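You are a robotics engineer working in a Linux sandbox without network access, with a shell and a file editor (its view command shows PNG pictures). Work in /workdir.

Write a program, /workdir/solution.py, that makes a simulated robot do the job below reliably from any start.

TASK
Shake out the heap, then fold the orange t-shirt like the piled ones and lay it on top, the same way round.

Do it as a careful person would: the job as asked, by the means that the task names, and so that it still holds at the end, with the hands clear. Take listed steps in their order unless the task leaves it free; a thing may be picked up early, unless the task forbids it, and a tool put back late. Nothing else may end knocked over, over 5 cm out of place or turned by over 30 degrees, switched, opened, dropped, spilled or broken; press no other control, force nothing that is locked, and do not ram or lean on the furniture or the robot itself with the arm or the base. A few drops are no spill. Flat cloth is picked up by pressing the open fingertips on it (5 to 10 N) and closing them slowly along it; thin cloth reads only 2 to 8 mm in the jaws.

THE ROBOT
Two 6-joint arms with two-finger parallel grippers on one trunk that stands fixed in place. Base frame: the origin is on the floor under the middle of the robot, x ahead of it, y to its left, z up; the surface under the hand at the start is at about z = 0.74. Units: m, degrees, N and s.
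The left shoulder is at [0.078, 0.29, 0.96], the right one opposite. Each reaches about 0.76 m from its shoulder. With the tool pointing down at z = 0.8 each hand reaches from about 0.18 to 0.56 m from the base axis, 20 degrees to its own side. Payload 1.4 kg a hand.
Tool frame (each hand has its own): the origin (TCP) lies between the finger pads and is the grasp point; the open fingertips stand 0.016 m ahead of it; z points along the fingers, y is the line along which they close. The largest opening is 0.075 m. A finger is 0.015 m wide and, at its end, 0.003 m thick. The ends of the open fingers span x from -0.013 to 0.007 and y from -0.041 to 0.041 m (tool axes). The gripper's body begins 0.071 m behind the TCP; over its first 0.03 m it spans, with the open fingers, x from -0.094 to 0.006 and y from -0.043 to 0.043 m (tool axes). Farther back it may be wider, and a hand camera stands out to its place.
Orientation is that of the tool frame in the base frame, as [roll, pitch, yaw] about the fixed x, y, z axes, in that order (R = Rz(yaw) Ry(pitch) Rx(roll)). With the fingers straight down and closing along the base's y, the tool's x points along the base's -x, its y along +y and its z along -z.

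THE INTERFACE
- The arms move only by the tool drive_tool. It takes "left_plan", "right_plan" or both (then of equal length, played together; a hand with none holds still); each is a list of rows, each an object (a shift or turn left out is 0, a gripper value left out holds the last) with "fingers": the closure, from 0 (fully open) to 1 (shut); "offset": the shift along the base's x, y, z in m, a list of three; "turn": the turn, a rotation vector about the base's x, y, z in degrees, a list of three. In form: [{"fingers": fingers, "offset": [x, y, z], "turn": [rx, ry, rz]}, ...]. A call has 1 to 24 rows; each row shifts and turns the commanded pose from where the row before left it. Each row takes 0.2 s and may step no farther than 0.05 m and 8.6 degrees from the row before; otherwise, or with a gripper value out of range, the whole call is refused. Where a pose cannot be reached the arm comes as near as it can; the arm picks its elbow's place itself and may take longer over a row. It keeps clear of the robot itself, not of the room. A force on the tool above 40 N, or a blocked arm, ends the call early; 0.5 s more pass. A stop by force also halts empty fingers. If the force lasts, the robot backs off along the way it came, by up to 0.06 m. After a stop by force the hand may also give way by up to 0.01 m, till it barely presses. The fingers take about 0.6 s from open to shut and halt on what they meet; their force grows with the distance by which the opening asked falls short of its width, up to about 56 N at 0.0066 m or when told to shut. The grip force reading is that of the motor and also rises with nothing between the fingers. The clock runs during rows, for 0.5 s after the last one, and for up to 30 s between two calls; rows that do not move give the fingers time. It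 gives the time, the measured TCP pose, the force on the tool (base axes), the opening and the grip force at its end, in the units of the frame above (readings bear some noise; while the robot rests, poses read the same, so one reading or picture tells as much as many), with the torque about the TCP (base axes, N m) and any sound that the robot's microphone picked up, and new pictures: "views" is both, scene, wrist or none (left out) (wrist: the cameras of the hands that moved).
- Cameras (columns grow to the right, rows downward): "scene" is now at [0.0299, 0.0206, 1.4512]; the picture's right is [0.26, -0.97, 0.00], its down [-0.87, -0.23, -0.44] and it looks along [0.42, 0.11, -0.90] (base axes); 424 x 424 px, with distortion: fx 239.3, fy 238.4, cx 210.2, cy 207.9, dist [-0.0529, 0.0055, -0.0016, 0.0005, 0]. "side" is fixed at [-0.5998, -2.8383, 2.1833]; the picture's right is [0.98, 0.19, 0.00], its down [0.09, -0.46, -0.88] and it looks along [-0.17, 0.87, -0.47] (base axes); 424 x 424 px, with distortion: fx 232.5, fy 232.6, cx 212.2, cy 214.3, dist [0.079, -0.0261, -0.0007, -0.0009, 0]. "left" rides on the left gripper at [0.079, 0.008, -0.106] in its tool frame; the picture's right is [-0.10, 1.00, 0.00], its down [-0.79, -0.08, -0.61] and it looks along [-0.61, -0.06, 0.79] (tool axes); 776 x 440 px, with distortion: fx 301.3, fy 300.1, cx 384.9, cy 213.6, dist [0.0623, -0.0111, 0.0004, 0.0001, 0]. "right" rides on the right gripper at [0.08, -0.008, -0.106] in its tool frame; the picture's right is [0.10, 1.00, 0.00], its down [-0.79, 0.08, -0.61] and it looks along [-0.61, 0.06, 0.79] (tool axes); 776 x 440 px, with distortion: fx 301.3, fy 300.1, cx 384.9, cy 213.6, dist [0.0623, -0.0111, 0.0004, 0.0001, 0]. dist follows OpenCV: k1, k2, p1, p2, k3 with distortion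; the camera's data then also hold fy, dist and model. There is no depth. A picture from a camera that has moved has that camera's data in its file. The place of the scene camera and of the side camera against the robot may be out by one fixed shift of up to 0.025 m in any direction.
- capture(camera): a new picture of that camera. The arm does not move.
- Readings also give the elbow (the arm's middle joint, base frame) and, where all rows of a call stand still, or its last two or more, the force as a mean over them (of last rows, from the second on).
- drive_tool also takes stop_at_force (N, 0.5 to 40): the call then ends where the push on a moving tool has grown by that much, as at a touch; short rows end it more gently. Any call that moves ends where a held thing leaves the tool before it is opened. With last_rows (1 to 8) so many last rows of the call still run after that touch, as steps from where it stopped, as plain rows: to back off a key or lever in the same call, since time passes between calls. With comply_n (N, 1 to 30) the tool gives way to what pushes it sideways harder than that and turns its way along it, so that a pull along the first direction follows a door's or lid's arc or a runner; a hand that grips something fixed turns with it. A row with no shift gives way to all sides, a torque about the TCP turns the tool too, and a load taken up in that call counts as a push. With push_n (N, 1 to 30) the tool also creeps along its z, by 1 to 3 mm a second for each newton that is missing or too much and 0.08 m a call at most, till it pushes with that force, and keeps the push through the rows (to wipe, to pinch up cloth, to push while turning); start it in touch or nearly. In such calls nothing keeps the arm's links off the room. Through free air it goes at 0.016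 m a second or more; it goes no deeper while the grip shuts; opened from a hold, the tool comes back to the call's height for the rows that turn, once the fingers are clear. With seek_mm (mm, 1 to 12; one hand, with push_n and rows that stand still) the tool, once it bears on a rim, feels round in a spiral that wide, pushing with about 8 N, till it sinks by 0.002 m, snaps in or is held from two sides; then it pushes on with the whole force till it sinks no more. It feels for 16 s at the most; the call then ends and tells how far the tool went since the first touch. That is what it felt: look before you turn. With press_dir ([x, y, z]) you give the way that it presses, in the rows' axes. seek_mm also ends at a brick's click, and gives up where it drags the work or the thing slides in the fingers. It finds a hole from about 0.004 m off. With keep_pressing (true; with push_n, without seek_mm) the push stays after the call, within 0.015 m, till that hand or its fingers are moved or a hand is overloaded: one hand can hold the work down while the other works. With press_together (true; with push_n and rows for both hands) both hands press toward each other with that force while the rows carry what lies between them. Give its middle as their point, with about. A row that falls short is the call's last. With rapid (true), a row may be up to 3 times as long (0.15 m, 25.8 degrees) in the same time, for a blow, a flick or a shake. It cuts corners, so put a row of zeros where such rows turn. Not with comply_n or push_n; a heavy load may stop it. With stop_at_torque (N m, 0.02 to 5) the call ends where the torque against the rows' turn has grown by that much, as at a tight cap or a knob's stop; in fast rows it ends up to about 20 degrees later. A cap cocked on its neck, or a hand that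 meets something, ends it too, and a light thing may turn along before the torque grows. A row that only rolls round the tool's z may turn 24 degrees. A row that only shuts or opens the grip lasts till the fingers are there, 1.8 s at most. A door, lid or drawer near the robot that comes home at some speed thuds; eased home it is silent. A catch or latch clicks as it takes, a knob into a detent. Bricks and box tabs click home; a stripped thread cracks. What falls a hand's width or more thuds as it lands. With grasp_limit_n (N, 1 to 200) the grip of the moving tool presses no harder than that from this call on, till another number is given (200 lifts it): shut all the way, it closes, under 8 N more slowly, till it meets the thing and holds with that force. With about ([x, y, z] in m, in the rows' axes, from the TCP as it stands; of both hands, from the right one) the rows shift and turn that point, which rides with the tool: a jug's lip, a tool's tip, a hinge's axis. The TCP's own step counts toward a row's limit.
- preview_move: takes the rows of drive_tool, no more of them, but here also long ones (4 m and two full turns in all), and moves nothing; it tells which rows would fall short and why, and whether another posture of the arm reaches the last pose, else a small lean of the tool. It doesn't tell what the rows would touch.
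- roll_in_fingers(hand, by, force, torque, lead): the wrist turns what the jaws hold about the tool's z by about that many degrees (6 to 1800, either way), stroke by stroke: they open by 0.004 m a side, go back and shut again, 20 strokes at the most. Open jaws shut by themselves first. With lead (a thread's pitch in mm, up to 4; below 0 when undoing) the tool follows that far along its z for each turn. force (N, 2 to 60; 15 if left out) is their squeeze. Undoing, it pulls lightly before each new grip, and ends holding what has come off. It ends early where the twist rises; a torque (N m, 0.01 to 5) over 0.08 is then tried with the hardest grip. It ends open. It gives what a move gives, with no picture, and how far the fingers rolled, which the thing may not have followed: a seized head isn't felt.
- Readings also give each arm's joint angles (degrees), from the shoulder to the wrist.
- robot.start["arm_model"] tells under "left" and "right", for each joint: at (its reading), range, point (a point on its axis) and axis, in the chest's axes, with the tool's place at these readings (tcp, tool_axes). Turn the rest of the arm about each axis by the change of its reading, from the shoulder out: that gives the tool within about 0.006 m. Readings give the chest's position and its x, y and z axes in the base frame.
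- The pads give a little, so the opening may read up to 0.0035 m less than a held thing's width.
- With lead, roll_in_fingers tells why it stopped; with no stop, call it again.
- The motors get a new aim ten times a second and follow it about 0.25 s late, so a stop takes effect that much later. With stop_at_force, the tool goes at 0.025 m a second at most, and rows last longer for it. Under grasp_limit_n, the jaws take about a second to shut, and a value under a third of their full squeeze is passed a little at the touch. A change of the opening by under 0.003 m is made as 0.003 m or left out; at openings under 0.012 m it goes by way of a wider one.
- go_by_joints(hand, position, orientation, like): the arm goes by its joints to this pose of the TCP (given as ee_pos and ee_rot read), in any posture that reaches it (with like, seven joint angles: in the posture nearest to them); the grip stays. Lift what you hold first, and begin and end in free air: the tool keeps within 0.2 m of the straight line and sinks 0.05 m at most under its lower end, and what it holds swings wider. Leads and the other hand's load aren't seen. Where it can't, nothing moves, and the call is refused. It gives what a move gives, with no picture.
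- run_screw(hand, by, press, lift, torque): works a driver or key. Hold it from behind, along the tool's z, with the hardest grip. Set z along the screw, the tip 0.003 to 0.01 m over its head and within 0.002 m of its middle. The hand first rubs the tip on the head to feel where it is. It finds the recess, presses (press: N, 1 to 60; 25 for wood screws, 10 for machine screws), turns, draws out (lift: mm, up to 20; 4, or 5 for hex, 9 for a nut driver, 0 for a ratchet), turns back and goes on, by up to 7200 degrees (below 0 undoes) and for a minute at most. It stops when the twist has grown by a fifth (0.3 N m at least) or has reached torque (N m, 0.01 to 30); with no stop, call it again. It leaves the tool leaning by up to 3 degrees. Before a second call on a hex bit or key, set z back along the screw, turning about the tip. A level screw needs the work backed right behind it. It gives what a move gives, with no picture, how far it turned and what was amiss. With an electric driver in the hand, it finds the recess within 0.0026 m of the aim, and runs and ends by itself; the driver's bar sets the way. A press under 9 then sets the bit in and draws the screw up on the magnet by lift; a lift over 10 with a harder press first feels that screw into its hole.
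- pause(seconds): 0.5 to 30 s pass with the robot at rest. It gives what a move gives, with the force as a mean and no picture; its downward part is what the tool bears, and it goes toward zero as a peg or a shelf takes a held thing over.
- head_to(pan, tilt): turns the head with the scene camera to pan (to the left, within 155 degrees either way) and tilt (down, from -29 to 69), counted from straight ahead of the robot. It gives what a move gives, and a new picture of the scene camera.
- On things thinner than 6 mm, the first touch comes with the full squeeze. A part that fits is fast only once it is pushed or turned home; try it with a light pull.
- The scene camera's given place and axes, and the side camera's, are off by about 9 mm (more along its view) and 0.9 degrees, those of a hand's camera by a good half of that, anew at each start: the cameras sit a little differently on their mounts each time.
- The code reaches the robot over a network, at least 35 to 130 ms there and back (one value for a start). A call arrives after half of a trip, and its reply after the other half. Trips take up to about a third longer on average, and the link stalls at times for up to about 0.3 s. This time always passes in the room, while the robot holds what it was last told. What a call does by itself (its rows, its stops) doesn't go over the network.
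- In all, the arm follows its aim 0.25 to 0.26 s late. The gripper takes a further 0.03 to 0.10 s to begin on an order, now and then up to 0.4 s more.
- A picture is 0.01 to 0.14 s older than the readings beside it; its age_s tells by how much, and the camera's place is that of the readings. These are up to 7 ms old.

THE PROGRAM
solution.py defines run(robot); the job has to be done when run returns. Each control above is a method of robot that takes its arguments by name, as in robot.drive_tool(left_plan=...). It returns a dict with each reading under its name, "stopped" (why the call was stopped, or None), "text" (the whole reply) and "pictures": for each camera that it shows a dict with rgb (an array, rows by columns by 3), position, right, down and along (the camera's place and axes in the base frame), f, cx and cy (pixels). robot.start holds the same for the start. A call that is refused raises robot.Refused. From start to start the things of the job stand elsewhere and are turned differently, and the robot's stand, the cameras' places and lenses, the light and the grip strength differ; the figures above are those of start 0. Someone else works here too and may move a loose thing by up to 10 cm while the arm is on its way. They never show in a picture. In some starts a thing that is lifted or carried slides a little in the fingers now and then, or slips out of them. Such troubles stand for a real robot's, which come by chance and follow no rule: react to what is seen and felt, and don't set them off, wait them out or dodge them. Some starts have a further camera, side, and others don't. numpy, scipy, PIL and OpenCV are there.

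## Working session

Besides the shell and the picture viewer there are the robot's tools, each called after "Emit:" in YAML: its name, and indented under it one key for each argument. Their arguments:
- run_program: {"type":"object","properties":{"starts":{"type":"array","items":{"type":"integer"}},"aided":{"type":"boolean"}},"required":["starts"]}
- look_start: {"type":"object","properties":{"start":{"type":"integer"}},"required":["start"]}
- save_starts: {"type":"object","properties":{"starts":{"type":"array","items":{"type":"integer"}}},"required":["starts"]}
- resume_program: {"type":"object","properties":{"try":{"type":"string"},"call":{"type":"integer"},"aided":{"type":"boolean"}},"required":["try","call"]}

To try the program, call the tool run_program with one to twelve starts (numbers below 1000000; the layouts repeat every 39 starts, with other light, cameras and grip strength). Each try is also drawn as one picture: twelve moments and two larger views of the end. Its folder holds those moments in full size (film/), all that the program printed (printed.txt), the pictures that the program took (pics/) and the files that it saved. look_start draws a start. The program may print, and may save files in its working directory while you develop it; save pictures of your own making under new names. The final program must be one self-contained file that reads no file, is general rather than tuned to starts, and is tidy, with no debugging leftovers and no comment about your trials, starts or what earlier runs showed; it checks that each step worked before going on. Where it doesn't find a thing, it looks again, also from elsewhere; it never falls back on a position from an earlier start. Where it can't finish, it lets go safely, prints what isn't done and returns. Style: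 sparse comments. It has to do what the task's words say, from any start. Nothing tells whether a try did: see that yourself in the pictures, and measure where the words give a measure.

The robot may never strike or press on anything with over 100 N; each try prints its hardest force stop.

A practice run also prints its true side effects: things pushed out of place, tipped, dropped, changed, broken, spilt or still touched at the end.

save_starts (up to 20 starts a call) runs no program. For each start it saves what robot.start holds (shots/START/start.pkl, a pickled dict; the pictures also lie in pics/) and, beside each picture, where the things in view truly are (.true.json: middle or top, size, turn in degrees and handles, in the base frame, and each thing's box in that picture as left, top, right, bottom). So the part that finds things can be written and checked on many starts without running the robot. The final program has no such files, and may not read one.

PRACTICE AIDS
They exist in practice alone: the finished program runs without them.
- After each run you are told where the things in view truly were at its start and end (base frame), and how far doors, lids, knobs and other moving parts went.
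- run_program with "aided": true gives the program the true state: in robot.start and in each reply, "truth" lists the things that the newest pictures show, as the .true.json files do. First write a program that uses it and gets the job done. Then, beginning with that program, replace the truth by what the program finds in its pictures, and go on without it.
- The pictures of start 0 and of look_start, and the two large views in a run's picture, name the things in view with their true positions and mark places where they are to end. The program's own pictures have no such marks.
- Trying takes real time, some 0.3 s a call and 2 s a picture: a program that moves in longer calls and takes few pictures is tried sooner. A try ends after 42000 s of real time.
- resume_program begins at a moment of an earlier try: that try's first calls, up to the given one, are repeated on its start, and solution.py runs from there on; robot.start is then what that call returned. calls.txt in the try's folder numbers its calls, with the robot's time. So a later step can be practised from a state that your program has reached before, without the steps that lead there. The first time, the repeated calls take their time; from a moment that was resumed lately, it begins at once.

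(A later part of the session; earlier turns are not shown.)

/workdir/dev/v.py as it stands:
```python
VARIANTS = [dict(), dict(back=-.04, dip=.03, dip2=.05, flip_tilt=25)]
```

```bash
cd /workdir && cat dev/p3_see.py
```

```text
# ---------------------------------------------------------------- sight

def outline(corners, z, step=.005):
    """Points along a closed line of (along, across) corners, and the normals on its left."""
    points, normals = [], []
    for a, b in zip(corners, np.roll(corners, -1, 0)):
        length = np.linalg.norm(b - a)
        count = max(1, int(length / step))
        points += [[*(a + (b - a) * (i + .5) / count), z] for i in range(count)]
        normals += [vec(a[1] - b[1], b[0] - a[0], 0) / length] * count
    return np.array(points), np.array(normals)


def joined(*outlines):
    return tuple(np.vstack(parts) for parts in zip(*outlines))


# The shirt's frame has its origin in the star on the chest.
HEM, NECK, COLLAR, HALF_WIDTH = -.219, .125, .141, .135
HALF = [(HEM, .135), (-.015, .135), (-.03, .169), (.045, .216), (.103, .113), (.13, .056), (.141, .047),
        (.129, .025)]
SHIRT = np.array(HALF + [(NECK, 0)] + [(a, -b) for a, b in HALF[::-1]])
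STAR = np.array([unit(36 * i)[:2] * (.016 if i % 2 else .04) for i in range(10)])
FOLDED = np.array([(-.083, .062), (-.072, .068), (-.022, .077), (.048, .079), (.066, .075), (.079, .054),
                   (.089, .048), (.083, .03), (.079, 0), (.081, -.02), (.088, -.037), (.078, -.043),
                   (.075, -.062), (.066, -.073), (.05, -.079), (-.064, -.075), (-.077, -.066),
                   (-.083, -.04), (-.087, 0)])
FLAT_EDGES = joined(outline(SHIRT, TABLE + .004), outline(STAR, TABLE + .007))
PILE_EDGES = outline(FOLDED, PILE_TOP - .01)
# A colour is its strong channel, its weak one and the least log ratio of the two.
ORANGE, TEAL = (0, 2, .48), (1, 0, .37)
CELL = .002
GRID = np.stack(np.meshgrid(np.arange(.05, .81, CELL), np.arange(-.64, .6, CELL), [0.], indexing='ij'),
                -1)[:, :, 0]


class View:
    """A picture with its camera."""

    def __init__(self, picture):
        self.position = np.array(picture['position'], float)
        self.axes = np.array([picture[key] for key in ('right', 'down', 'along')], float).T
        self.focal = vec(picture['f'], picture.get('fy', picture['f']))
        self.centre = vec(picture['cx'], picture['cy'])
        self.lens = picture.get('dist', np.zeros(5))
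        self.rgb = cv2.GaussianBlur(picture['rgb'].astype(np.float32), (0, 0), .6) + 3

    def moved(self, change, pivot):
        view, rotation = copy.copy(self), turn(change[3:])
        view.position = pivot + rotation @ (self.position - pivot) + change[:3]
        view.axes = rotation @ self.axes
        return view

    def project(self, points):
        seen = (points - self.position) @ self.axes
        x, y = np.moveaxis(seen[..., :2] / np.maximum(seen[..., 2:], 1e-3), -1, 0)
        k1, k2, p1, p2 = self.lens[:4]
        r = np.minimum(x * x + y * y, 3)
        gain = 1 + k1 * r + k2 * r * r
        return self.centre + self.focal * np.stack([x * gain + 2 * p1 * x * y + p2 * (r + 2 * x * x),
                                                    y * gain + 2 * p2 * x * y + p1 * (r + 2 * y * y)], -1)

    def sample(self, points):
        pixels = self.project(points).astype(np.float32)
        return cv2.remap(self.rgb, pixels, None, cv2.INTER_LINEAR, borderValue=(np.nan,) * 3)

    def tint(self, colour, points):
        """By how much the colour passes its test at the points, allowing for glare, and its chroma."""
        rgb = self.sample(points)
        strong, weak = rgb[..., colour[0]], rgb[..., colour[1]]
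        return np.log(strong / weak) + np.clip(strong / 130 - 1.83, 0, 1) - colour[2], strong - weak

    def cover(self, colour, z):
        """Over GRID at height z: 1 where the colour shows, -1 where another does, 0 where unseen."""
        return np.nan_to_num(np.sign(self.tint(colour, GRID + UP * z)[0]))

    def hide(self, balls):
        """Blanks what these balls of an arm may cover."""
        hidden = np.zeros(self.rgb.shape[:2], np.uint8)
        sizes = (RADII + .015) * self.focal[0] / ((balls - self.position) @ self.axes[:, 2])
        for centre, size in zip(self.project(balls), sizes):
            cv2.circle(hidden, centre.round().astype(int).tolist(), int(np.clip(size, 1, 200)), 1, -1)
        self.rgb[hidden > 0] = np.nan

    def ends(self, colour, points, normals, reach):
        """Where the colour ends along each normal: which were found, and how far out."""
        offsets = np.linspace(-reach, reach, 41)
        level, chroma = self.tint(colour, points[:, None] + normals[:, None] * offsets[:, None])
        width = int(np.clip(.05 / reach, 2, 8))
        crossing = (level[:, :-2 * width] > 0) & (level[:, 2 * width:] < 0)
        drop = np.where(crossing, np.nan_to_num(chroma[:, :-2 * width] - chroma[:, 2 * width:]), 0)
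        middle = offsets[width:-width]
        best = middle[(drop * (1 - .5 * np.abs(middle) / reach)).argmax(1)]
        weight = np.maximum(drop, 0) ** 2 * (np.abs(middle - best[:, None]) < .004)
        return drop.max(1) > 12, (weight @ middle) / (weight.sum(1) + 1e-9)

    def edges(self, colour, points, normals, reach):
        """The same ends in the picture: which were found, their pixels, the pixel normals."""
        found, offsets = self.ends(colour, points, normals, reach)
        spots = points + normals * offsets[:, None]
        pixels = self.project(spots)
        tangent = self.project(spots + np.cross(UP, normals) * 1e-3) - pixels
        return found, pixels[found], (tangent[:, ::-1] * vec(1, -1) / np.sqrt(dot(tangent, tangent)))[found]


class HandCamera:
    """A hand's camera, set right on its mount by the open fingertips that it shows."""

    def __init__(self, picture, tip, attitude, opening):
        view, ends, seen = View(picture), self.ends(tip, attitude, opening), []
        for column, row in view.project(ends).round().astype(int):
            patch = view.rgb[row - 45:row + 45, column - 35:column + 35]
            behind, finger = np.median(patch[:8].reshape(-1, 3), 0), patch[-8:].reshape(-1, 3)
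            finger = finger[np.argsort(finger.sum(1))[:100]].mean(0)
            dark = biggest((patch - (behind + finger) / 2) @ (behind - finger) < 0)
            top = dark.any(1).argmax()
            seen.append([column - 35 + np.nonzero(dark[top:top + 3])[1].mean(), row - 45 + top] if top
                        else [np.nan] * 2)
        self.shift = np.zeros(3)
        if np.isfinite(seen).all():
            fit = least_squares(lambda x: np.r_[(view.project(ends - attitude @ x * .005) - seen).ravel(), x],
                                np.zeros(3))
            if fit.cost < 15:
                self.shift = fit.x * .005

    @staticmethod
    def ends(tip, attitude, opening):
        return tip + np.outer([-1, 1], attitude[:, 1] * (opening / 2 + .0025)) + attitude[:, 0] * .004

    def view(self, picture, tip, attitude, opening):
        """The picture's view, with the gripper blanked."""
        view = View(picture)
        view.position += attitude @ self.shift
        rows, columns = np.indices(view.rgb.shape[:2])
        for (column, row), outward in zip(view.project(self.ends(tip, attitude, opening)), (-1, 1)):
            down, out = rows - row + 8, (columns - column) * outward
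            view.rgb[(down > 120) | (down > 0) & (out > -12 - .15 * down) & (out < 10 + 1.3 * down)] = np.nan
        return view


def biggest(mask):
    count, labels, stats, _ = cv2.connectedComponentsWithStats(mask.astype(np.uint8), connectivity=4)
    return labels == 1 + stats[1:, 4].argmax() if count > 1 else mask


def drawn(corners, frame):
    cells = (frame.world(np.c_[corners, np.zeros(len(corners))]) - GRID[0, 0])[:, 1::-1] / CELL
    mask = np.zeros(GRID.shape[:2], np.uint8)
    return cv2.fillPoly(mask, [np.round(cells * 16).astype(np.int32)], 1, shift=4) > 0


def overlap(a, b):
    return (a & b).sum() / max((a | b).sum(), 1)


def adjust(views, things, reaches=(.02, .012, .008, .006), freedom=(.03, .03, 10)):
    """Fits cameras and things to the edges seen.

    views: (view, pivot, spread of its six errors); things: (colour, edges, frame).
    """
    def state(x):
        cameras, places = x[:6 * len(views)].reshape(-1, 6), x[6 * len(views):].reshape(-1, 3)
        return ([view.moved(c * spread, pivot) for (view, pivot, spread), c in zip(views, cameras)],
                [frame.moved(*(p * freedom)) for (_, _, frame), p in zip(things, places)])

    def misfit(x):
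        cameras, frames = state(x)
        return np.concatenate([x] + [
            dot(cameras[i].project(frames[j].world(things[j][1][0][found])) - pixels, normals)[:, 0]
            * 200 / cameras[i].rgb.shape[1] for i, j, (found, pixels, normals) in matches])

    x = np.zeros(6 * len(views) + 3 * len(things))
    for reach in reaches:
        cameras, frames = state(x)
        matches = [(i, j, camera.edges(colour, frames[j].world(points), normals @ frames[j].axes, reach))
                   for i, camera in enumerate(cameras) for j, (colour, (points, normals), _) in enumerate(things)]
        x = least_squares(misfit, x, loss='soft_l1', xtol=1e-3, max_nfev=12).x
    return state(x)


def locate(view, colour, edges, frame, reaches=(.02, .012, .008, .006)):
    return adjust([(view, view.position, np.zeros(6))], [(colour, edges, frame)], reaches)[1][0]


def best_turn(mask, corners, middle):
    angle = max(range(-180, 180, 4), key=lambda a: overlap(mask, drawn(corners, Frame(*middle[:2], a))))
    return Frame(*middle[:2], angle)


def collar_shading(view, frame):
    """How uneven the pile's top looks where the frame puts the collar."""
    along, across = np.meshgrid(np.arange(.015, .066, .003), np.arange(-.036, .037, .003))
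    shade = np.log(view.sample(frame.world(np.dstack([along, across, 0 * along + PILE_TOP]))).sum(-1))
    return np.nan_to_num(np.abs(cv2.Laplacian(cv2.GaussianBlur(shade, (0, 0), 1), -1))[2:-2, 2:-2]).mean()


def find_pile(view):
    top = biggest(view.cover(TEAL, PILE_TOP - .01) > 0)
    if not .018 < top.sum() * CELL ** 2 < .032:
        return None
    rough = best_turn(top, FOLDED, GRID[top].mean(0))
    rough = max((rough.moved(angle=angle) for angle in (0, 90, 180, -90)), key=lambda f: collar_shading(view, f))
    pile = locate(view, TEAL, PILE_EDGES, rough)
    return Frame(pile.x, pile.y, (pile.angle + 180) % 360 - 180)


class Shirt:
    """What a view shows of the shirt on the table."""

    def __init__(self, view):
        self.view = view
        cloth = biggest(view.cover(ORANGE, TABLE + .007) > 0)
        self.mask = binary_fill_holes(cloth)
        self.area = self.mask.sum() * CELL ** 2
        star = biggest(self.mask & ~cloth)
        self.star = GRID[star].mean(0) if .0009 < star.sum() * CELL ** 2 < .003 else None

    def spread(self):
        """Its frame if it lies open with the front up."""
        if self.star is None:
            return None
        frame = locate(self.view, ORANGE, FLAT_EDGES, best_turn(self.mask, SHIRT, self.star))
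        return frame if overlap(self.mask, drawn(SHIRT, frame)) > .75 else None

    def face_down(self):
        """Its frame, with the first axis toward the hem, when the collar is toward the robot."""
        middle, best = GRID[self.mask].mean(0), (0, None)
        for angle in range(140, 231, 3):
            frame = Frame(*middle[:2], angle).moved(.03)
            model = drawn(SHIRT, frame)
            shift = offset_between(model * 1., self.mask * 1.)
            frame = Frame(*(frame(0, 0) + shift)[:2], angle)
            best = max(best, (overlap(self.mask, drawn(SHIRT, frame)), frame), key=lambda fit: fit[0])
        return self.refit(best[1].moved(angle=-180))

    def refit(self, back, folded=0):
        """The frame of the face-down shirt, fitted to its body's edges except on the folded side."""
        points, normals = outline(SHIRT, TABLE + .004)
        keep = (points[:, 0] > -.19) & (np.abs(points[:, 1]) < .136) & (-points[:, 1] * folded < .06)
        return locate(self.view, ORANGE, (points[keep], normals[keep]), back.moved(angle=180)).moved(angle=-180)

    def rim(self):
        """The points and normals of its outline."""
        contour = max(cv2.findContours(self.mask.astype(np.uint8), cv2.RETR_EXTERNAL, cv2.CHAIN_APPROX_NONE)[0], key=len)
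        corners = cv2.approxPolyDP(contour, 1, True)[::-1, 0]
        points, normals = outline(GRID[corners[:, 1], corners[:, 0], :2], TABLE + .004)
        return points + normals * CELL / 2, normals

    def align(self, view, tip):
        """The view of a hand with a fingertip on the table at tip, moved to agree with this one, and how well."""
        drop = UP * (TABLE + .002 - tip[2])
        view, tip = view.moved(np.r_[drop, 0, 0, 0], tip), tip + drop
        near = view.cover(ORANGE, TABLE + .004) * (np.linalg.norm(GRID[..., :2] - tip[:2], axis=-1) < .08)
        shift = -offset_between(self.mask * 2. - 1, near)
        rim = self.rim()
        view = adjust([(view.moved(np.r_[shift, 0, 0, 0], tip), tip + shift, vec(.01, .01, .001, 4, 4, 4))],
                      [(ORANGE, rim, Frame(0, 0, 0))], (.03, .025, .02, .012, .008), 0)[0][0]
        seen = np.isfinite(view.sample(rim[0] + rim[1] * vec(-.006, .006)[:, None, None])).all((0, 2))
        return view, view.edges(ORANGE, *rim, .006)[0][seen].mean() if seen.any() else 0

    def follow(self, view, back, side, expected):
        """Where the frame back has gone in a later view, going by the outline of the side left lying."""
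        points, normals = self.rim()
        points, normals = back.local(points), normals @ back.axes.T
        keep = side * points[:, 1] < np.where(points[:, 0] < -.1, .03, -.02)
        return locate(view, ORANGE, (points[keep], normals[keep]), expected, (.03, .02, .012, .008))

    def cuff(self, back, side):
        """The outermost point of a sleeve."""
        cells = back.local(GRID[self.mask])[:, :2]
        cells = cells[cells[:, 0] < .03]
        return cells[side * cells[:, 1] >= np.percentile(side * cells[:, 1], 99.7)].mean(0)

    def shoulder(self, back, side, widest, inset):
        """A place that far inside the upper seam of a sleeve, as far out as the sleeve allows."""
        across = side * min(widest, abs(self.cuff(back, side)[1]) - .017)
        return vec(self.reach(back, across, -1) + .004 + inset * .87, across - side * inset * .5)

    def edge(self, frame, along, side):
        """How far the cloth goes to that side at this place on the first axis."""
        return self.reach(frame.moved(angle=90), -along, side)

    def reach(self, frame, across, sign):
        """How far the cloth goes toward the collar (sign 1) or the hem (sign -1) on that line."""
        cells = frame.local(GRID[self.mask])
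        along = cells[np.abs(cells[:, 1] - across) < .008, 0] * sign
        return sign * np.percentile(along, 99.5) if len(along) else 0.

    def box(self, angle, top):
        """The middle of the folded shirt, turned nearly by angle, with its half length and half width."""
        cells = GRID[binary_fill_holes(self.view.cover(ORANGE, top) > 0) & self.mask]
        frame = Frame(*cells.mean(0)[:2], angle)
        for _ in range(3):
            local = frame.local(cells)
            stations = np.linspace(*np.percentile(local[:, 0], [12, 85]), 9)
            sides = np.array([np.percentile(local[np.abs(local[:, 0] - a) < .006, 1], [0, 100]) for a in stations])
            slope, across = np.polyfit(stations, sides.mean(1), 1)
            ends = np.percentile(local[np.abs(local[:, 1]) < .06, 0], [.3, 99.7])
            frame = frame.moved(ends.mean(), across, np.degrees(slope))
        return frame, np.ptp(ends) / 2, np.diff(sides).mean() / 2


def offset_between(first, second, reach=35):
    """How far the second cover of GRID puts a thing from where the first one does."""
    score = cv2.matchTemplate(first.astype(np.float32), second[reach:-reach, reach:-reach].astype(np.float32),
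                              cv2.TM_CCORR)
    shifts = reach - np.stack(np.indices(score.shape), -1).reshape(-1, 2)
    return np.r_[shifts[(score.ravel() - .3 * dot(shifts, shifts)[:, 0]).argmax()] * CELL, 0]
```

```bash
cd /workdir && cat dev/p4_job.py dev/dbg.py
```

```text
# ---------------------------------------------------------------- the job

FLOOR = TABLE + .002
GAZES = ((-8, 62), (-22, 58), (8, 58))
TRAY_HALF_WIDTH = .115
PINCH, INSET = .04, .01
SCOOP = .05
P = dict(taut=.006, tilt=60, tilt_s=54, depth=.032, clasp=.03, nose=10, roll=45, fold=.08, fold_hem=.072, short=.035, shoulder=.022, over=.0, turn=135,
         inset=.009, inside=.011, toe=65, flip_tilt=10, star=.42, end=-.01, comb=.035, back=-.02, dip=.015, dip2=.08, flag=20, yaw=55, lead=.012)


def crease_of(back, side):
    """The line along which a side is folded, from the shoulder toward the hem."""
    return back.moved(-.08, side * P['fold'], side * np.degrees((P['fold_hem'] - P['fold']) / .28))


def flanking(frame, z, half, tilt, pitch=0):
    """Hands tilted in from the two sides, one finger over the other."""
    both = turn([0, 0, frame.angle]) @ turn([0, -pitch, 0])
    return {hand: (frame(0, SIDE[hand] * half, z), both @ facing(0, 0, -SIDE[hand] * tilt)) for hand in HANDS}


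def rolled(frame, z, half, tilt, roll, pitch=0):
    """Flanking hands, rolled to turn an end over; the right one is upside down, to have room for that."""
    (left, upright), (right, inverted) = flanking(frame, z, half, tilt, pitch).values()
    return {'left': (left, upright @ turn([0, 0, -min(roll, 112)])),
            'right': (right, turn([0, 0, -24]) @ inverted @ turn([0, 0, roll + 180]))}


def arch(start, end):
    """Poses on a flat arch from one to the other."""
    return [{hand: (tip + (end[hand][0] - tip) * (1 - np.cos(np.pi * share)) / 2
                    + UP * .4 * np.linalg.norm(end[hand][0] - tip) * np.sin(np.pi * share),
                    turn(turn_between(attitude, end[hand][1]) * share) @ attitude)
             for hand, (tip, attitude) in start.items()} for share in np.linspace(0, 1, 7)[1:]]


def reaching(hand, tip, heading):
    """The attitude nearest to that heading in which the hand gets to a place on the table."""
    way = tip[:2] - vec(.06, .3 * SIDE[hand])
    far = np.linalg.norm(way)
    return facing(np.interp(far, (.55, .7), (heading, np.degrees(np.arctan2(way[1], way[0])))),
                  np.interp(far, (.4, .55, .7), (5, 20, 48)))


class Job:
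    def __init__(self, robot):
        self.robot, self.arms = robot, Arms(robot)
        self.gaze, self.camera_shift, self.camera_turn = None, np.zeros(3), np.eye(3)
        self.scene = self.shirt = self.pile = self.cameras = None
        self.bias = dict.fromkeys(HANDS, np.zeros(3))

    def view(self, reading):
        view = View(reading['pictures']['scene'])
        view.position, view.axes = view.position + self.camera_shift, view.axes @ self.camera_turn
        return view

    def see(self, scene):
        self.scene, self.shirt, self.pile = scene, Shirt(scene), find_pile(scene)
        return self.pile is not None and self.shirt.area > .005

    def look(self):
        self.arms.park()
        for gaze in GAZES:
            reading = (self.robot.capture(camera='scene') if gaze == self.gaze
                       else self.robot.head_to(pan=gaze[0], tilt=gaze[1]))
            self.gaze = gaze
            if self.see(self.view(reading)):
                return
        raise Failed('the shirt and the pile are not both in sight')

    def calibrate(self):
        """Sets the head's camera right by what the hands' cameras see from close by."""
        arms, scene, shirt = self.arms, self.scene, self.shirt.spread()
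        arms.travel(arrange({'left': (shirt(-.02, 0, .79), facing(shirt.angle, -10)),
                             'right': (self.pile(0, 0, .83), facing(self.pile.angle, -10))}),
                    rest=1, views='wrist')
        self.cameras = {hand: HandCamera(*arms.sight(hand)) for hand in HANDS}
        views = [(self.cameras[hand].view(*arms.sight(hand)), arms.pose(hand)[0], vec(.004, .004, .004, 3, 3, 3))
                 for hand in HANDS]
        shift = offset_between(scene.cover(ORANGE, TABLE + .005), views[0][0].cover(ORANGE, TABLE + .005))
        rough = scene.moved(np.r_[shift, 0, 0, 0], scene.position)
        self.see(rough)
        cameras, _ = adjust([(rough, rough.position, vec(.02, .02, .02, .7, .7, .7))] + views,
                            [(ORANGE, FLAT_EDGES, self.shirt.spread()), (TEAL, PILE_EDGES, self.pile)],
                            (.025, .02, .012, .008, .006))
        self.camera_shift = cameras[0].position - scene.position
        self.camera_turn = scene.axes.T @ cameras[0].axes
        self.see(cameras[0])
        arms.go(arrange(shifted(arms.aim, UP * .07)))

    def aims(self, wish):
        return arrange(shifted(wish, self.bias), pile=self.pile)

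    def carry(self, *wishes, **options):
        self.arms.carry(*map(self.aims, wishes), **options)

    def standing(self, hand):
        """Where the pressing fingertips truly are, going by the cloth's edges in the hand's picture."""
        picture, tip, attitude, opening = self.arms.sight(hand)
        view = self.cameras[hand].view(picture, tip, attitude, opening)
        true, agreement = self.shirt.align(view, jaws({hand: (tip, attitude)}, -opening)[hand][0])
        rotation = true.axes @ view.axes.T
        seen = true.position + rotation @ (tip - view.position)
        if agreement < .8 or np.linalg.norm(seen - tip) > .032:
            return vec(*(tip - self.bias[hand])[:2], tip[2]), attitude, agreement
        return seen, rotation @ attitude, agreement

    def set_down(self, poses, opening, force, level):
        """Presses the open fingertips on the table at these places, and returns the poses that it took."""
        arms, places = self.arms, {hand: tip for hand, (tip, _) in poses.items()}
        arms.travel(arrange(shifted(parted(poses, .025), UP * .11), pile=self.pile))
        ways, self.bias = [shifted(poses, UP * .03)], dict.fromkeys(HANDS, np.zeros(3))
        for tries_left in (2, 1, 0):
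            arms.go(*ways, openings=[opening])
            if not arms.press(poses, force, views='wrist'):
                raise Failed('the hands could not get down to the shirt')
            better, right = {}, True
            for hand, (aim, attitude) in poses.items():
                tip, true, agreement = self.standing(hand)
                self.bias[hand] = arms.pose(hand)[0] - tip
                miss = (places[hand] - tip)[:2]
                slope = np.cross(UP, true[:, 1]) * np.degrees(true[2, 1]) * level
                right &= np.linalg.norm(miss) < .005 and np.linalg.norm(slope) < 2
                better[hand] = vec(*aim[:2] + miss, arms.pose(hand)[0][2] - .001), turn(slope) @ attitude
            if right or not tries_left:
                return poses
            poses, ways = better, [shifted(arms.aim, UP * .025), shifted(better, UP * .018)]

    def take(self, wish):
        """Pinches up the shirt with both hands, and returns their poses."""
        poses = arrange(wish, shifted(wish, UP * .04), level=True, pile=self.pile)
        self.set_down(poses, PINCH, 6, True)
        if not self.arms.pinch(PINCH):
            raise Failed('the fingers got no hold of the shirt')
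        return poses

    def clasp(self, wish, depth):
        """Slides the lower fingers from the wished places that far under two side edges, and shuts the jaws."""
        fitted = arrange(jaws(shifted(parted(wish, -depth), UP * .005), .02), jaws(wish, SCOOP),
                         jaws(shifted(wish, UP * .03), SCOOP), pile=self.pile)
        poses = self.set_down(jaws({hand: (wish[hand][0], fitted[hand][1]) for hand in HANDS}, SCOOP), SCOOP, 3, False)
        if not self.arms.scoop(poses, SCOOP, depth):
            raise Failed('the fingers got no hold of the folded shirt')

    def slide(self, starts, ends):
        """Presses the fingertips on the cloth at the starts, and slides it to the ends."""
        arms = self.arms
        first, last = (arrange({hand: (tip + UP * .003, reaching(hand, tip, 0)) for hand, tip in tips.items()},
                               pile=self.pile) for tips in (starts, ends))
        arms.travel(arrange(shifted(first, UP * .1), pile=self.pile))
        arms.go(shifted(first, UP * .03), openings=[.015])
        if not arms.press(first, 3):
            raise Failed('the hands could not get down to the shirt')
        arms.go({hand: pressing(hand, vec(*tip[:2], arms.pose(hand)[0][2]), attitude, 3)
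                 for hand, (tip, attitude) in last.items()}, speed=.025, stop_at_force=25)
        arms.go(*(shifted({hand: arms.pose(hand) for hand in HANDS}, UP * rise) for rise in (.015, .1)), speed=.1)

    def rim(self):
        """How far to the left the pile's tray goes where the shirt is folded."""
        return max(self.pile(x - self.pile.x, TRAY_HALF_WIDTH)[1] for x in (.36, .46))

    def berth(self):
        """Where the star of the open shirt can lie clear of the tray."""
        return Frame(P['star'], max(self.rim() + .225, .095), 5)

    def shake(self, wish):
        high = self.aims(wish)
        low = shifted(high, -UP * .045)
        self.arms.play([high, low] * 3 + [low] * 2, rapid=True)

    def draw_out(self, shirt):
        """Draws the shirt by its shoulders to where the hands have room at its hem."""
        goal = Frame(.51, (shirt.y + self.berth().y) / 2, shirt.angle / 3)
        self.slide(*({hand: frame(.06, SIDE[hand] * .1, FLOOR) for hand in HANDS} for frame in (shirt, goal)))

    def shake_out(self, shirt):
        """Lifts the shirt by its hem corners, shakes it and lays it face down, the collar toward the robot."""
        inset, toe = P['inset'], P['toe']
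        half = HALF_WIDTH - P['inside']
        grip, place, length = shirt.moved(HEM + inset), self.berth().moved(-COLLAR), COLLAR - HEM - inset

        def holding(frame, height, pitch, share=1, tilt=P['flip_tilt'], taut=P['taut']):
            swing = toe + share * (180 - 2 * toe)
            both = turn([0, 0, frame.angle]) @ turn([0, -pitch, 0])
            headings = {'left': min(swing, 115), 'right': 180 - swing}
            return {hand: (frame(0, SIDE[hand] * (half + taut), FLOOR + height),
                           both @ turn([-SIDE[hand] * tilt, 0, 0]) @ facing(headings[hand])) for hand in HANDS}

        held = self.take(holding(grip, 0, 0, 0, 0, 0))
        self.carry(shifted(held, UP * .05 + shirt.axes[0] * .01), holding(grip.moved(.06), .15, 10, .3),
                   holding(grip.moved(.1), .26, 30, .6), holding(place.moved(.08), length + .05, 45, .8), speed=.2)
        self.shake(holding(place.moved(.08), length + .08, 45, .8))
        self.carry(holding(place.moved(P['back'] - .01), length + .025, 45, .8), speed=.12)
        end = place.moved(length + P['end'])
        self.carry(*[holding(place.moved(along), height, pitch) for along, height, pitch in (
            (P['back'], length - P['dip'], 45), (.05, length - P['dip2'], 35), (length - .16, .15, 15), (length - .07, .07, 5))],
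            holding(end, .014, 5), speed=.15)
        self.arms.play([self.arms.aim] * 2, openings=[.03])
        combed = shifted(self.arms.aim, {hand: end.axes[0] * P['comb'] + end.axes[1] * SIDE[hand] * .035 for hand in HANDS})
        self.arms.go(arrange(combed), arrange(shifted(parted(combed, .01), UP * .03)),
                     arrange(shifted(parted(combed, .02), UP * .1)), speed=.1)

    def smooth(self, back):
        """Strokes both sleeves outward."""
        self.slide({hand: back(*self.shirt.cuff(back, SIDE[hand]) + (.003, -SIDE[hand] * .022), FLOOR) for hand in HANDS},
                   {hand: back(-.045, SIDE[hand] * .205, FLOOR) for hand in HANDS})

    def bare_view(self):
        """The head's latest view, without the arms."""
        view = self.view(self.arms.reading)
        for hand in HANDS:
            view.hide(Posture(hand, *self.arms.pose(hand)).balls)
        return view

    def overhang(self, back, side, goal):
        """How far the crease lies outside its place, at the hem (left hand) and at the shoulder (right hand)."""
        view = self.bare_view()
        crease, excess = crease_of(self.shirt.follow(view, back, side, goal), side), {}
        for hand, stretch in (('left', (.19, .27)), ('right', (-.02, .04))):
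            points = np.array([crease(along, 0, TABLE + .012) for along in np.linspace(*stretch, 15)])
            found, offsets = view.ends(ORANGE, points, points * 0 + side * crease.axes[1], .04)
            excess[hand] = np.median(offsets[found]) if found.sum() > 3 else np.nan
        return excess

    def fold_side(self, back, side, shift):
        """Draws the shirt outward by shift at a hem corner and a sleeve, and lays that side over the back."""
        hem = self.shirt.reach(back, side * .11, 1) - .02
        widest = .2 if side < 0 else np.clip(.26 - back(-.06, 0)[1], .15, .2)
        spots = {'left': vec(hem, self.shirt.edge(back, hem, side) - side * INSET),
                 'right': self.shirt.shoulder(back, side, widest, INSET)}
        headings = {'left': back.angle, 'right': back.angle + (55 if side > 0 else -45)}
        held = self.take({hand: (back(*spot, FLOOR), reaching(hand, back(*spot), headings[hand]))
                          for hand, spot in spots.items()})
        goal = back.moved(0, side * shift)
        crease = crease_of(goal, side)
        places = {hand: crease.local(goal(*spot))[:2] * vec(1, side) for hand, spot in spots.items()}
        lengths = {hand: radius - P['short'] for hand, (_, radius) in places.items()}
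        laid = {'left': turn(crease.axes[0] * side * P['roll']) @ held['left'][1],
                'right': turn(-goal.axes[1] * P['flag']) @ facing(goal.angle - side * P['yaw'])}
        rise = np.interp(goal(*spots['right'])[1] - self.rim(), (-.04, -.01), (.06, 0)) + (.04 if side * shift > .01 else 0)

        def holding(out, up, share):
            poses = {}
            for hand, (along, radius) in places.items():
                radius = np.interp(out, (-1, 1), (lengths[hand], radius))
                height = .02 + max(up * radius, rise * (out > -.1) * (hand == 'right'))
                poses[hand] = (crease(along, side * out * radius, FLOOR + height),
                               turn(turn_between(held[hand][1], laid[hand]) * share) @ held[hand][1])
            return poses

        self.carry(shifted(held, UP * .012), holding(1, 0, 0), holding(.6, .35, .15), holding(0, .65, .55),
                   holding(-.5, .4, .9), holding(-1, 0, 1), speed=.1, views='scene')
        for _ in range(3):
            excess = {hand: np.nan_to_num(value) for hand, value in self.overhang(back, side, goal).items()}
            if max(excess.values()) < .004:
                break
            for hand in HANDS:
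                lengths[hand] = min(lengths[hand] + np.clip(1.8 * excess[hand], -.008, .04), .135)
            self.carry(holding(-1, 0, 1), speed=.05, views='scene')
        self.arms.let_go()
        return goal

    def fold_over(self, strip, length):
        """Carries the shoulders over on to the hem."""
        along = np.mean([self.shirt.reach(strip, across, -1) for across in (-.065, .065)]) + P['shoulder']
        right, left = (self.shirt.edge(strip, along + .005, side) for side in (-1, 1))
        grip, half = strip.moved(along, (left + right) / 2), (left - right) / 2 + .012
        self.clasp(rolled(grip, FLOOR, half, P['tilt_s'], 0), P['depth'])
        half += .004 - P['depth']
        start = self.aims(rolled(grip, FLOOR + .02, half, P['tilt_s'], 0))
        laid = self.aims(rolled(strip.moved(-along + P['over']), FLOOR + .025, half, 50, P['turn']))
        self.arms.carry(start, *map(arrange, arch(start, laid)), speed=.12)
        self.arms.unclasp()
        return strip.moved(length / 2)

    def stack(self, packet, under):
        """Takes the folded shirt by the side edges of both its halves, and sets it on the pile."""
        along, nose = P['clasp'], P['nose']
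        upper, lower = (vec(*(shirt.edge(packet, along, side) for side in (-1, 1))) for shirt in (self.shirt, under))
        middle = (max(upper[0], lower[0]) + min(upper[1], lower[1])) / 2
        inner, outer = min(np.abs(np.r_[upper, lower] - middle)) - .02, max(np.abs(upper - middle)) + .012
        inner = np.clip(inner, max(outer - .055, .036), outer - .03)
        grip, place, half = packet.moved(along, middle), self.pile.moved(along, middle), inner + .004
        self.clasp(flanking(grip, FLOOR, outer, P['tilt']), outer - inner)
        self.carry(flanking(grip, .8, half, P['tilt'], nose), flanking(grip, .92, half, 50, nose), speed=.1)
        self.carry(*[flanking(grip.toward(place.moved(-P['lead']), share), .92, half, 50, nose) for share in (.25, .5, .75, 1)], speed=.15)
        self.carry(flanking(place.moved(-P['lead']), .86, half, 50, nose), flanking(place.moved(-P['lead'] / 3), .83, half, 50, nose * .7),
                   flanking(place, PILE_TOP + .008, half, 50), speed=.05)
        self.arms.unclasp()

    def do(self):
        self.look()
        self.calibrate()
        shirt = self.shirt.spread()
        if min(shirt(HEM, across)[0] for across in (-.125, .125)) < .27:
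            self.draw_out(shirt)
            self.look()
        self.shake_out(self.shirt.spread())
        self.look()
        back = self.shirt.face_down()
        if min(abs(self.shirt.cuff(back, side)[1]) for side in (-1, 1)) < .2:
            self.smooth(back)
            self.look()
            back = self.shirt.face_down()
        rim = self.rim()
        back = self.fold_side(back, -1, max(back.y - max(rim + .15, np.clip(rim + .19, .055, .07)), 0))
        self.look()
        back = self.shirt.refit(back, -1)
        back = self.fold_side(back, 1, max(rim + .19 - back(-.08, 0)[1], 0))
        self.look()
        strip, length, half = self.shirt.box(back.angle, TABLE + .015)
        under = self.shirt
        place = self.fold_over(strip, length)
        self.look()
        packet, length, half = self.shirt.box(place.angle, TABLE + .025)
        self.stack(packet, under)
        self.arms.park()


def run(robot):
    Job(robot).do()


# ================================================================ development only
import os, time, traceback, pickle
START = int(os.getcwd().split('start')[-1].split('_')[0]) if 'start' in os.getcwd() else 0
LOG = open('log.txt', 'w')
def log(*a): print(*a, file=LOG, flush=True)
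def truth_frames(T):
    o = [t for t in T if 'orange' in t['name']]; p = [t for t in T if 'teal' in t['name']]
    return (o[0] if o else None), (Frame(*p[0]['centre'][:2], p[0]['yaw'] + 90) if p else None)
def fs(f): return 'None' if f is None else '(%.3f %.3f %.1f)' % (f.x, f.y, f.angle)
class Spy:
    def __init__(s, robot): s.robot = robot; s.start = robot.start; s.Refused = robot.Refused; s.t0 = time.time(); s.job = None; s.n = 0; s.T = robot.start.get('truth')
    def __getattr__(s, name):
        def call(**k):
            fr = [f.name for f in traceback.extract_stack()[:-1] if f.name not in ('<module>', 'run', 'run0', 'play', 'go', '<listcomp>', 'see')]
            fr = fr[fr.index('do') + 1:] if 'do' in fr else fr[-3:]
            tag = '>'.join(fr)
            if name == 'drive_tool' and 'views' not in k:
                for key, v in SPY_VIEWS.items():
                    if tag.startswith(key[0]) and key[1] in tag: k['views'] = v
            r = getattr(s.robot, name)(**k); s.n += 1
            line = '%03d %-28s t=%.0f/%.0f' % (s.n, tag, r.get('time', 0), time.time() - s.t0)
            if name == 'drive_tool':
                for h in HANDS:
                    if h + '_plan' in k:
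                        R = Rotation.from_euler('xyz', r[h + '_ee_rot'], degrees=True).as_matrix(); p = np.array(r[h + '_ee_pos']) + TIP * R[:, 2]
                        line += ' | %s %s e%s F%s g%.4f' % (h[0], p.round(3), ((p - s.job.arms.aim[h][0]) * 1e3).round().astype(int), np.round(r.get(h + '_mean force', r[h + '_force'])).astype(int), r[h + '_finger_gap'])
            log(line)
            if r.get('stopped') or 'short by' in r.get('text', ''):
                t = [l for l in r['text'].split('\n') if 'short by' in l or 'stopped in' in l]; log('   !!', t); print('!!', s.n, tag, str(t)[:160])
            if r.get('truth') and r.get('pictures'):
                s.T = r['truth']; o, p = truth_frames(s.T)
                if o: log('      T', 'c',  o['centre'], 'top', o['top_z'], 'open', o['lies_open'], 'neck', o['neck'], 'own', o['own_corners'], 'pile', fs(p), 'corners', o['corners'])
            return r
        return call
SPY_VIEWS = {('fold_over', 'carry'): 'both', ('stack', 'carry'): 'wrist'}
see0 = Job.see
def see(self, scene):
    ok = see0(self, scene); pickle.dump(scene, open('see%03d.pkl' % self.robot.n, 'wb'), protocol=4) if 0 else np.savez_compressed('see%03d.npz' % self.robot.n, rgb=(scene.rgb - 3).round().clip(0, 255).astype(np.uint8), position=scene.position, axes=scene.axes, focal=scene.focal, centre=scene.centre, lens=scene.lens); sh = self.shirt; sp = sh.spread(); hv = None
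    msg = 'see: pile %s area %.4f' % (fs(self.pile), sh.area)
    if sp: msg += ' spread %s ov %.3f hem %s' % (fs(sp), overlap(sh.mask, drawn(SHIRT, sp)), [round(float(sh.reach(sp, a, -1)), 3) for a in (.1, 0, -.1)])
    if sh.area < .07: bx = sh.box(15, TABLE + .02); msg += ' box %s %.3f x %.3f' % (fs(bx[0]), 2 * bx[1], 2 * bx[2])
    if hv: msg += ' halved %s fold %.3f slope %.2f hemtips %s' % (fs(hv[0]), hv[1], hv[2], [round(float(sh.reach(hv[0], a, 1)), 3) for a in (.125, -.125)])
    if self.robot.T:
        o, p = truth_frames(self.robot.T); f = sp or (hv and hv[0])
        if p and self.pile: msg += ' | pile err %s %.1f' % ((p.local(self.pile(0, 0))[:2] * 1e3).round(), self.pile.angle - p.angle)
        if o and f: msg += ' neck %s open %.2f top %.3f hem %s' % ((f.local(np.array(o['neck']))[:2] * 1e3).round(), o['lies_open'], o['top_z'], (f.local(np.array(o['own_corners'][:2]))[:, :2] * 1e3).round().tolist())
    log('   ', msg)
    return ok
Job.see = see
init0 = Job.__init__
def init(self, robot): init0(self, robot); robot.job = self
Job.__init__ = init
run0 = run
def closeup(spy):
    job = spy.job; p = job.pile
    if spy.T: p = truth_frames(spy.T)[1] or p
    job.arms.travel(arrange({'right': (p(-.03, 0, .92), facing(p.angle, -5))}), views='wrist', openings=[.075])
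    job.arms.travel(arrange({'right': (p(-.03, -.1, .89), facing(80, 20))}), views='wrist')
    job.arms.park(views='scene')
    pickle.dump((job.camera_shift, job.camera_turn), open('cam.pkl', 'wb'))
    o, p = truth_frames(spy.T or [])
    if o and p: print('END c', (p.local(np.array(o['centre']))[:2] * 1e3).round(), 'top', o['top_z'], 'neck', (p.local(np.array(o['neck']))[:2] * 1e3).round())
def run(robot):
    spy = Spy(robot)
    if 'VARIANTS' in globals(): P.update(VARIANTS[START // 39 % len(VARIANTS)])
    try: run0(spy)
    except Failed as e: print('FAILED', e); return
    closeup(spy)
stand0 = Job.standing
def standing(self, hand):
    t0 = time.process_time(); out = stand0(self, hand); tip, att = self.arms.pose(hand)
    log('       stand', hand, 'off', ((out[0] - tip) * 1e3).round(), 'rot(tool)', (att.T @ turn_between(att, out[1])).round(1), 'slope %.1f' % np.degrees(out[1][2, 1]), 'agree %.2f' % out[2], 'at', out[0][:2].round(3), 'cpu %.1f' % (time.process_time() - t0))
    return out
Job.standing = standing
align0 = Shirt.align
NA = [0]
def align(self, view, tip):
    out = align0(self, view, tip); im = np.ascontiguousarray(np.nan_to_num(view.rgb, nan=60).clip(0, 255).astype(np.uint8)[:, :, ::-1])
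    for x, y in out[0].project(self.rim()[0]).clip(-9, 999): cv2.circle(im, (int(x), int(y)), 1, (255, 0, 0), -1)
    NA[0] += 1; cv2.imwrite('al%02d.jpg' % NA[0], im[:350]); return out
Shirt.align = align
down0 = Job.set_down
def set_down(self, wish, *a):
    log('       wish', {h: wish[h][0][:2].round(3).tolist() for h in wish}); return down0(self, wish, *a)
Job.set_down = set_down
cal0 = Job.calibrate
def calibrate(self):
    cal0(self); pickle.dump((self.camera_shift, self.camera_turn, {h: c.shift for h, c in self.cameras.items()}, self.gaze), open('state.pkl', 'wb'))
Job.calibrate = calibrate
def restore(self, run):
    self.camera_shift, self.camera_turn, shifts, self.gaze = pickle.load(open('/workdir/runs/%s_start%d/state.pkl' % (run, START), 'rb'))
    self.cameras = {h: HandCamera.__new__(HandCamera) for h in HANDS}
    for h in HANDS: self.cameras[h].shift = shifts[h]
over0 = Job.overhang
def overhang(self, back, side, goal):
    e = over0(self, back, side, goal); v = self.bare_view(); f = self.shirt.follow(v, back, side, goal)
    log('       overhang', side, {h: round(float(x) * 1e3, 1) for h, x in e.items()}, 'body', (goal.local(f(0, 0))[:2] * 1e3).round(), round(f.angle - goal.angle, 1))
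    A, B = np.meshgrid(np.arange(.27, -.19, -.002), np.arange(.24, -.24, -.002), indexing='ij')
    im = np.ascontiguousarray(np.nan_to_num(v.sample(f.world(np.dstack([A, B, A * 0 + .75])))).clip(0, 255).astype(np.uint8)[:, :, ::-1])
    for y in (0, -.08, .08): cv2.line(im, (int((.24 - y) / .002), 0), (int((.24 - y) / .002), 230), (255, 255, 0), 1)
    cv2.imwrite('ov%03d.jpg' % self.robot.n, im); return e
Job.overhang = overhang
```

```bash
cd /workdir && cat dev/ga.py dev/dry.py; ls runs/042_start1; python3 dev/ga.py runs/042_start{1,2,3,5,41,44}
```

```text
# ga.py dirs : one row a run: after flip, folds, packet, end (pile frame)
import sys,glob,re,pickle,os
sys.path.insert(0,'/workdir/dev'); from sv import *
import vis
rows=[]
for d in sys.argv[1:]:
    L=[l for l in open(d+'/log.txt') if re.match(r'\d\d\d ',l)]
    fs=sorted(glob.glob(d+'/see*.npz')); ns=[int(f[-7:-4]) for f in fs]+[999]
    def pts(l): return [np.array(m.split(),float) for m in re.findall(r'\| [lr] \[([^\]]*)\]',l)]
    ims=[]
    def after(key,k=-1):
        c=[int(l[:3]) for i,l in enumerate(L) if key in l and (i+1==len(L) or key not in L[i+1])]
        if not c or k>=len(c): return None
        i=[i for i,n in enumerate(ns[:-1]) if n>c[k]]
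        return i[0] if i else None
    for i,yr in ((after('shake_out'),(-.12,.36)),(after('fold_side',0),(-.08,.32)),(after('fold_side',1),(-.06,.22)),(after('fold_over'),(-.07,.23))):
        s=.002; xr=(.25,.71)
        if i is None: ims.append(ims[0][:,:int(round((yr[1]-yr[0])/s))]*0 if ims else np.zeros((230,240,3),np.uint8)); continue
        im=rect(load(fs[i]),Frame(0,0,0),.746,xr,yr,s)[:230,:int(round((yr[1]-yr[0])/s))].copy()
        nxt=[l for l in L if ns[i]<int(l[:3])<ns[i+1]]; prv=[l for l in L if (ns[i-1] if i else 0)<int(l[:3])<ns[i]]
        g=[l for l in nxt if re.search(r'>(pinch|scoop) ',l)]; r=[l for l in prv if '>carry' in l]
        for ls,c in ((g,(0,255,255)),(r,(255,0,255))):
            for p in (pts(ls[-1]) if ls else []): cv2.drawMarker(im,(int((yr[1]-p[1])/s),int((xr[1]-p[0])/s)),c,0,7,1)
        ims.append(im)
    im=np.zeros((230,230,3),np.uint8); cu=im.copy()
    if os.path.exists(d+'/cam.pkl'):
        sh,tw=pickle.load(open(d+'/cam.pkl','rb')); v=View(vis.load(sorted(glob.glob(d+'/pics/*_scene.png'))[-1])); v.position=v.position+sh; v.axes=v.axes@tw
        fr=Frame(*map(float,re.findall(r'pile \(([^)]*)\)',''.join(l for l in open(d+'/log.txt') if ' T c' in l))[-1].split()))
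        s=.28/230; im=rect(v,fr,.82,(-.14,.14),(-.14,.14),s)[:230,:230].copy()
        for e,c in ((0,(0,255,255)),(.025,(255,0,255))):
            cv2.rectangle(im,(int((.14-.0815-e)/s),int((.14-.089-e)/s)),(int((.14+.0815+e)/s),int((.14+.089+e)/s)),c,1)
        cu=cv2.resize(cv2.imread(sorted(glob.glob(d+'/pics/*_right.png'))[-2])[0:290,243:533][::-1,::-1,::-1],(230,230),interpolation=cv2.INTER_AREA)
    r=np.ascontiguousarray(np.hstack(ims+[im,cu])); cv2.putText(r,d.split('start')[-1],(2,12),0,.45,(255,255,0),1); rows.append(r)
cv2.imwrite('/workdir/m.png',np.vstack(rows)[:,:,::-1])
import sys,os,pickle,json,numpy as np,traceback
from scipy.spatial.transform import Rotation as Rot
exec(''.join(open(f'/workdir/dev/{n}.py').read() for n in('p1_base','p2_arm','p3_see','p4_job')))
def tf(T):
    o=[t for t in T if 'orange' in t['name']][0]; c=np.array(o['own_corners']); hem=c[:2].mean(0); d=o['neck']-hem; a=np.degrees(np.arctan2(d[1],d[0]))
    p=[t for t in T if 'teal' in t['name']][0]
    return Frame(*hem[:2],a).moved(.219),Frame(*p['centre'][:2],p['yaw']+90)
Job.standing=lambda s,h:(vec(*s.wish[h][0][:2],s.arms.pose(h)[0][2]),s.wish[h][1],1)
d0=Job.set_down
def sd(s,w,*a): r=d0x(s,w,*a); s.bias=dict.fromkeys(HANDS,np.zeros(3)); return r
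def d0x(s,w,*a): s.wish={h:(p[0]*vec(1,1,0)+UP*(.743+abs(p[1][2,1])*a[0]/2),p[1]) for h,p in w.items()}; return d0(s,w,*a)
Job.set_down=sd
class Fake:
    class Refused(Exception): pass
    def __init__(s,n):
        s.start=pickle.load(open(f'/workdir/shots/{n%39}/start.pkl','rb'))
        s.truth=json.load(open(f'/workdir/shots/{n%39}/pics/000_scene.true.json'))['things']
        s.r=dict(s.start,stopped=None,text=''); s.stats={}; s.pile=None
        s.p={h:np.array(s.r[h+'_ee_pos']) for h in HANDS}
        s.R={h:Rot.from_euler('xyz',s.r[h+'_ee_rot'],degrees=True) for h in s.p}
    def drive_tool(s,left_plan=None,right_plan=None,rapid=False,**k):
        s.r=dict(s.r); st=traceback.extract_stack(); fr=[f for f in st if f.filename=='<string>']
        tag='%s:%d>%s'%(fr[0].name,fr[0].lineno,fr[1].name if len(fr)>2 else '')
        for i in range(len(left_plan or right_plan)):
            A={}
            for h,pl in(('left',left_plan),('right',right_plan)):
                if pl:
                    row=pl[i]; m=3 if rapid else 1
                    if np.linalg.norm(row['offset'])>.05*m or np.linalg.norm(row['turn'])>8.6*m: print('REFUSED',tag,row)
                    s.p[h]=s.p[h]+row['offset']; s.R[h]=Rot.from_rotvec(row['turn'],degrees=True)*s.R[h]
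                    if 'fingers' in row: s.r[h+'_finger_gap']=round(max(.004,.075*(1-row['fingers'])),4)
                R=s.R[h].as_matrix(); tip=s.p[h]+TIP*R[:,2]; A[h]=a=Posture(h,tip,R)
                tr=a.clearance
                s.note(tag,'slack'+h[0],a.slack,-2); s.note(tag,'trunk'+h[0],tr*1e3,4)
                if 'travel' in [f.name for f in fr]: s.note(tag,'z'+h[0],(tip[2]-(.82 if np.linalg.norm(s.pile.local(tip)[:2])<.16 else .75))*1e3,8)
                p=s.p[h].copy(); p[2]=max(p[2],.743-.016*R[2,2])
                s.r[h+'_ee_pos']=p.tolist(); s.r[h+'_ee_rot']=s.R[h].as_euler('xyz',degrees=True).tolist(); s.r[h+'_force']=[0,0,7]
            s.note(tag,'gap',gaps(A['left'].balls[None],A['right'].balls[None])[0,0]*1e3,25)
        s.r['time']+=.5+.2*len(left_plan or right_plan)
        return s.r
    def note(s,tag,k,v,lim):
        if v<lim: d=s.stats.setdefault(tag,{}); d[k]=min(d.get(k,1e9),round(float(v)))
if __name__=='__main__':
  for n in (map(int,sys.argv[1:]) if sys.argv[1:] else range(20)):
    exec(open("/workdir/dev/v.py").readline()); P.update(VARIANTS[n//39%len(VARIANTS)]); r=Fake(n); j=Job(r); S,j.pile=tf(r.truth); r.pile=j.pile; a=j.arms
    a.park()
    a.travel(arrange({'left': (S(-.02, 0, .79), facing(S.angle, -10)),'right': (j.pile(0, 0, .83), facing(j.pile.angle, -10))})); a.go(arrange(shifted(a.aim,UP*.07)))
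    def shape(c,f): sh=Shirt.__new__(Shirt); sh.mask=drawn(c,f); j.shirt=sh
    shape(SHIRT,S)
    if min(S(HEM,c)[0] for c in (-.125,.125))<.27: j.draw_out(S); a.park(); S=Frame(.51,(S.y+j.berth().y)/2,S.angle/3)
    j.shake_out(S); a.park(); S=j.berth(); shape(SHIRT*(-1,1),S); j.bias=dict.fromkeys(HANDS,np.zeros(3)); j.smooth(S); a.park(); rim=j.rim()
    j.overhang=lambda *a:dict(left=0,right=0)
    G=j.fold_side(S,-1,max(S.y-max(rim+.15,np.clip(rim+.19,.055,.07)),0)); a.park(); shape(SHIRT*(-1,1),G); S=j.fold_side(G,1,max(rim+.19-G(-.08,0)[1],0)); a.park(); shape(np.c_[-SHIRT[:,0],SHIRT[:,1].clip(-.08,.08)],S)
    S=j.fold_over(S.moved(.039),.18); a.park(); j.stack(S,j.shirt); a.park()
    print(n,'t %.0f'%(r.r['time']),r.stats)
al01.jpg
al02.jpg
al03.jpg
al04.jpg
al05.jpg
al06.jpg
al07.jpg
al08.jpg
al09.jpg
al10.jpg
al11.jpg
al12.jpg
al13.jpg
al14.jpg
al15.jpg
al16.jpg
al17.jpg
al18.jpg
al19.jpg
al20.jpg
al21.jpg
al22.jpg
calls.txt
cam.pkl
film
film.png
log.txt
ov034.jpg
ov047.jpg
pics
printed.txt
see002.npz
see003.npz
see018.npz
see025.npz
see038.npz
see051.npz
see073.npz
solution.py
state.pkl
```

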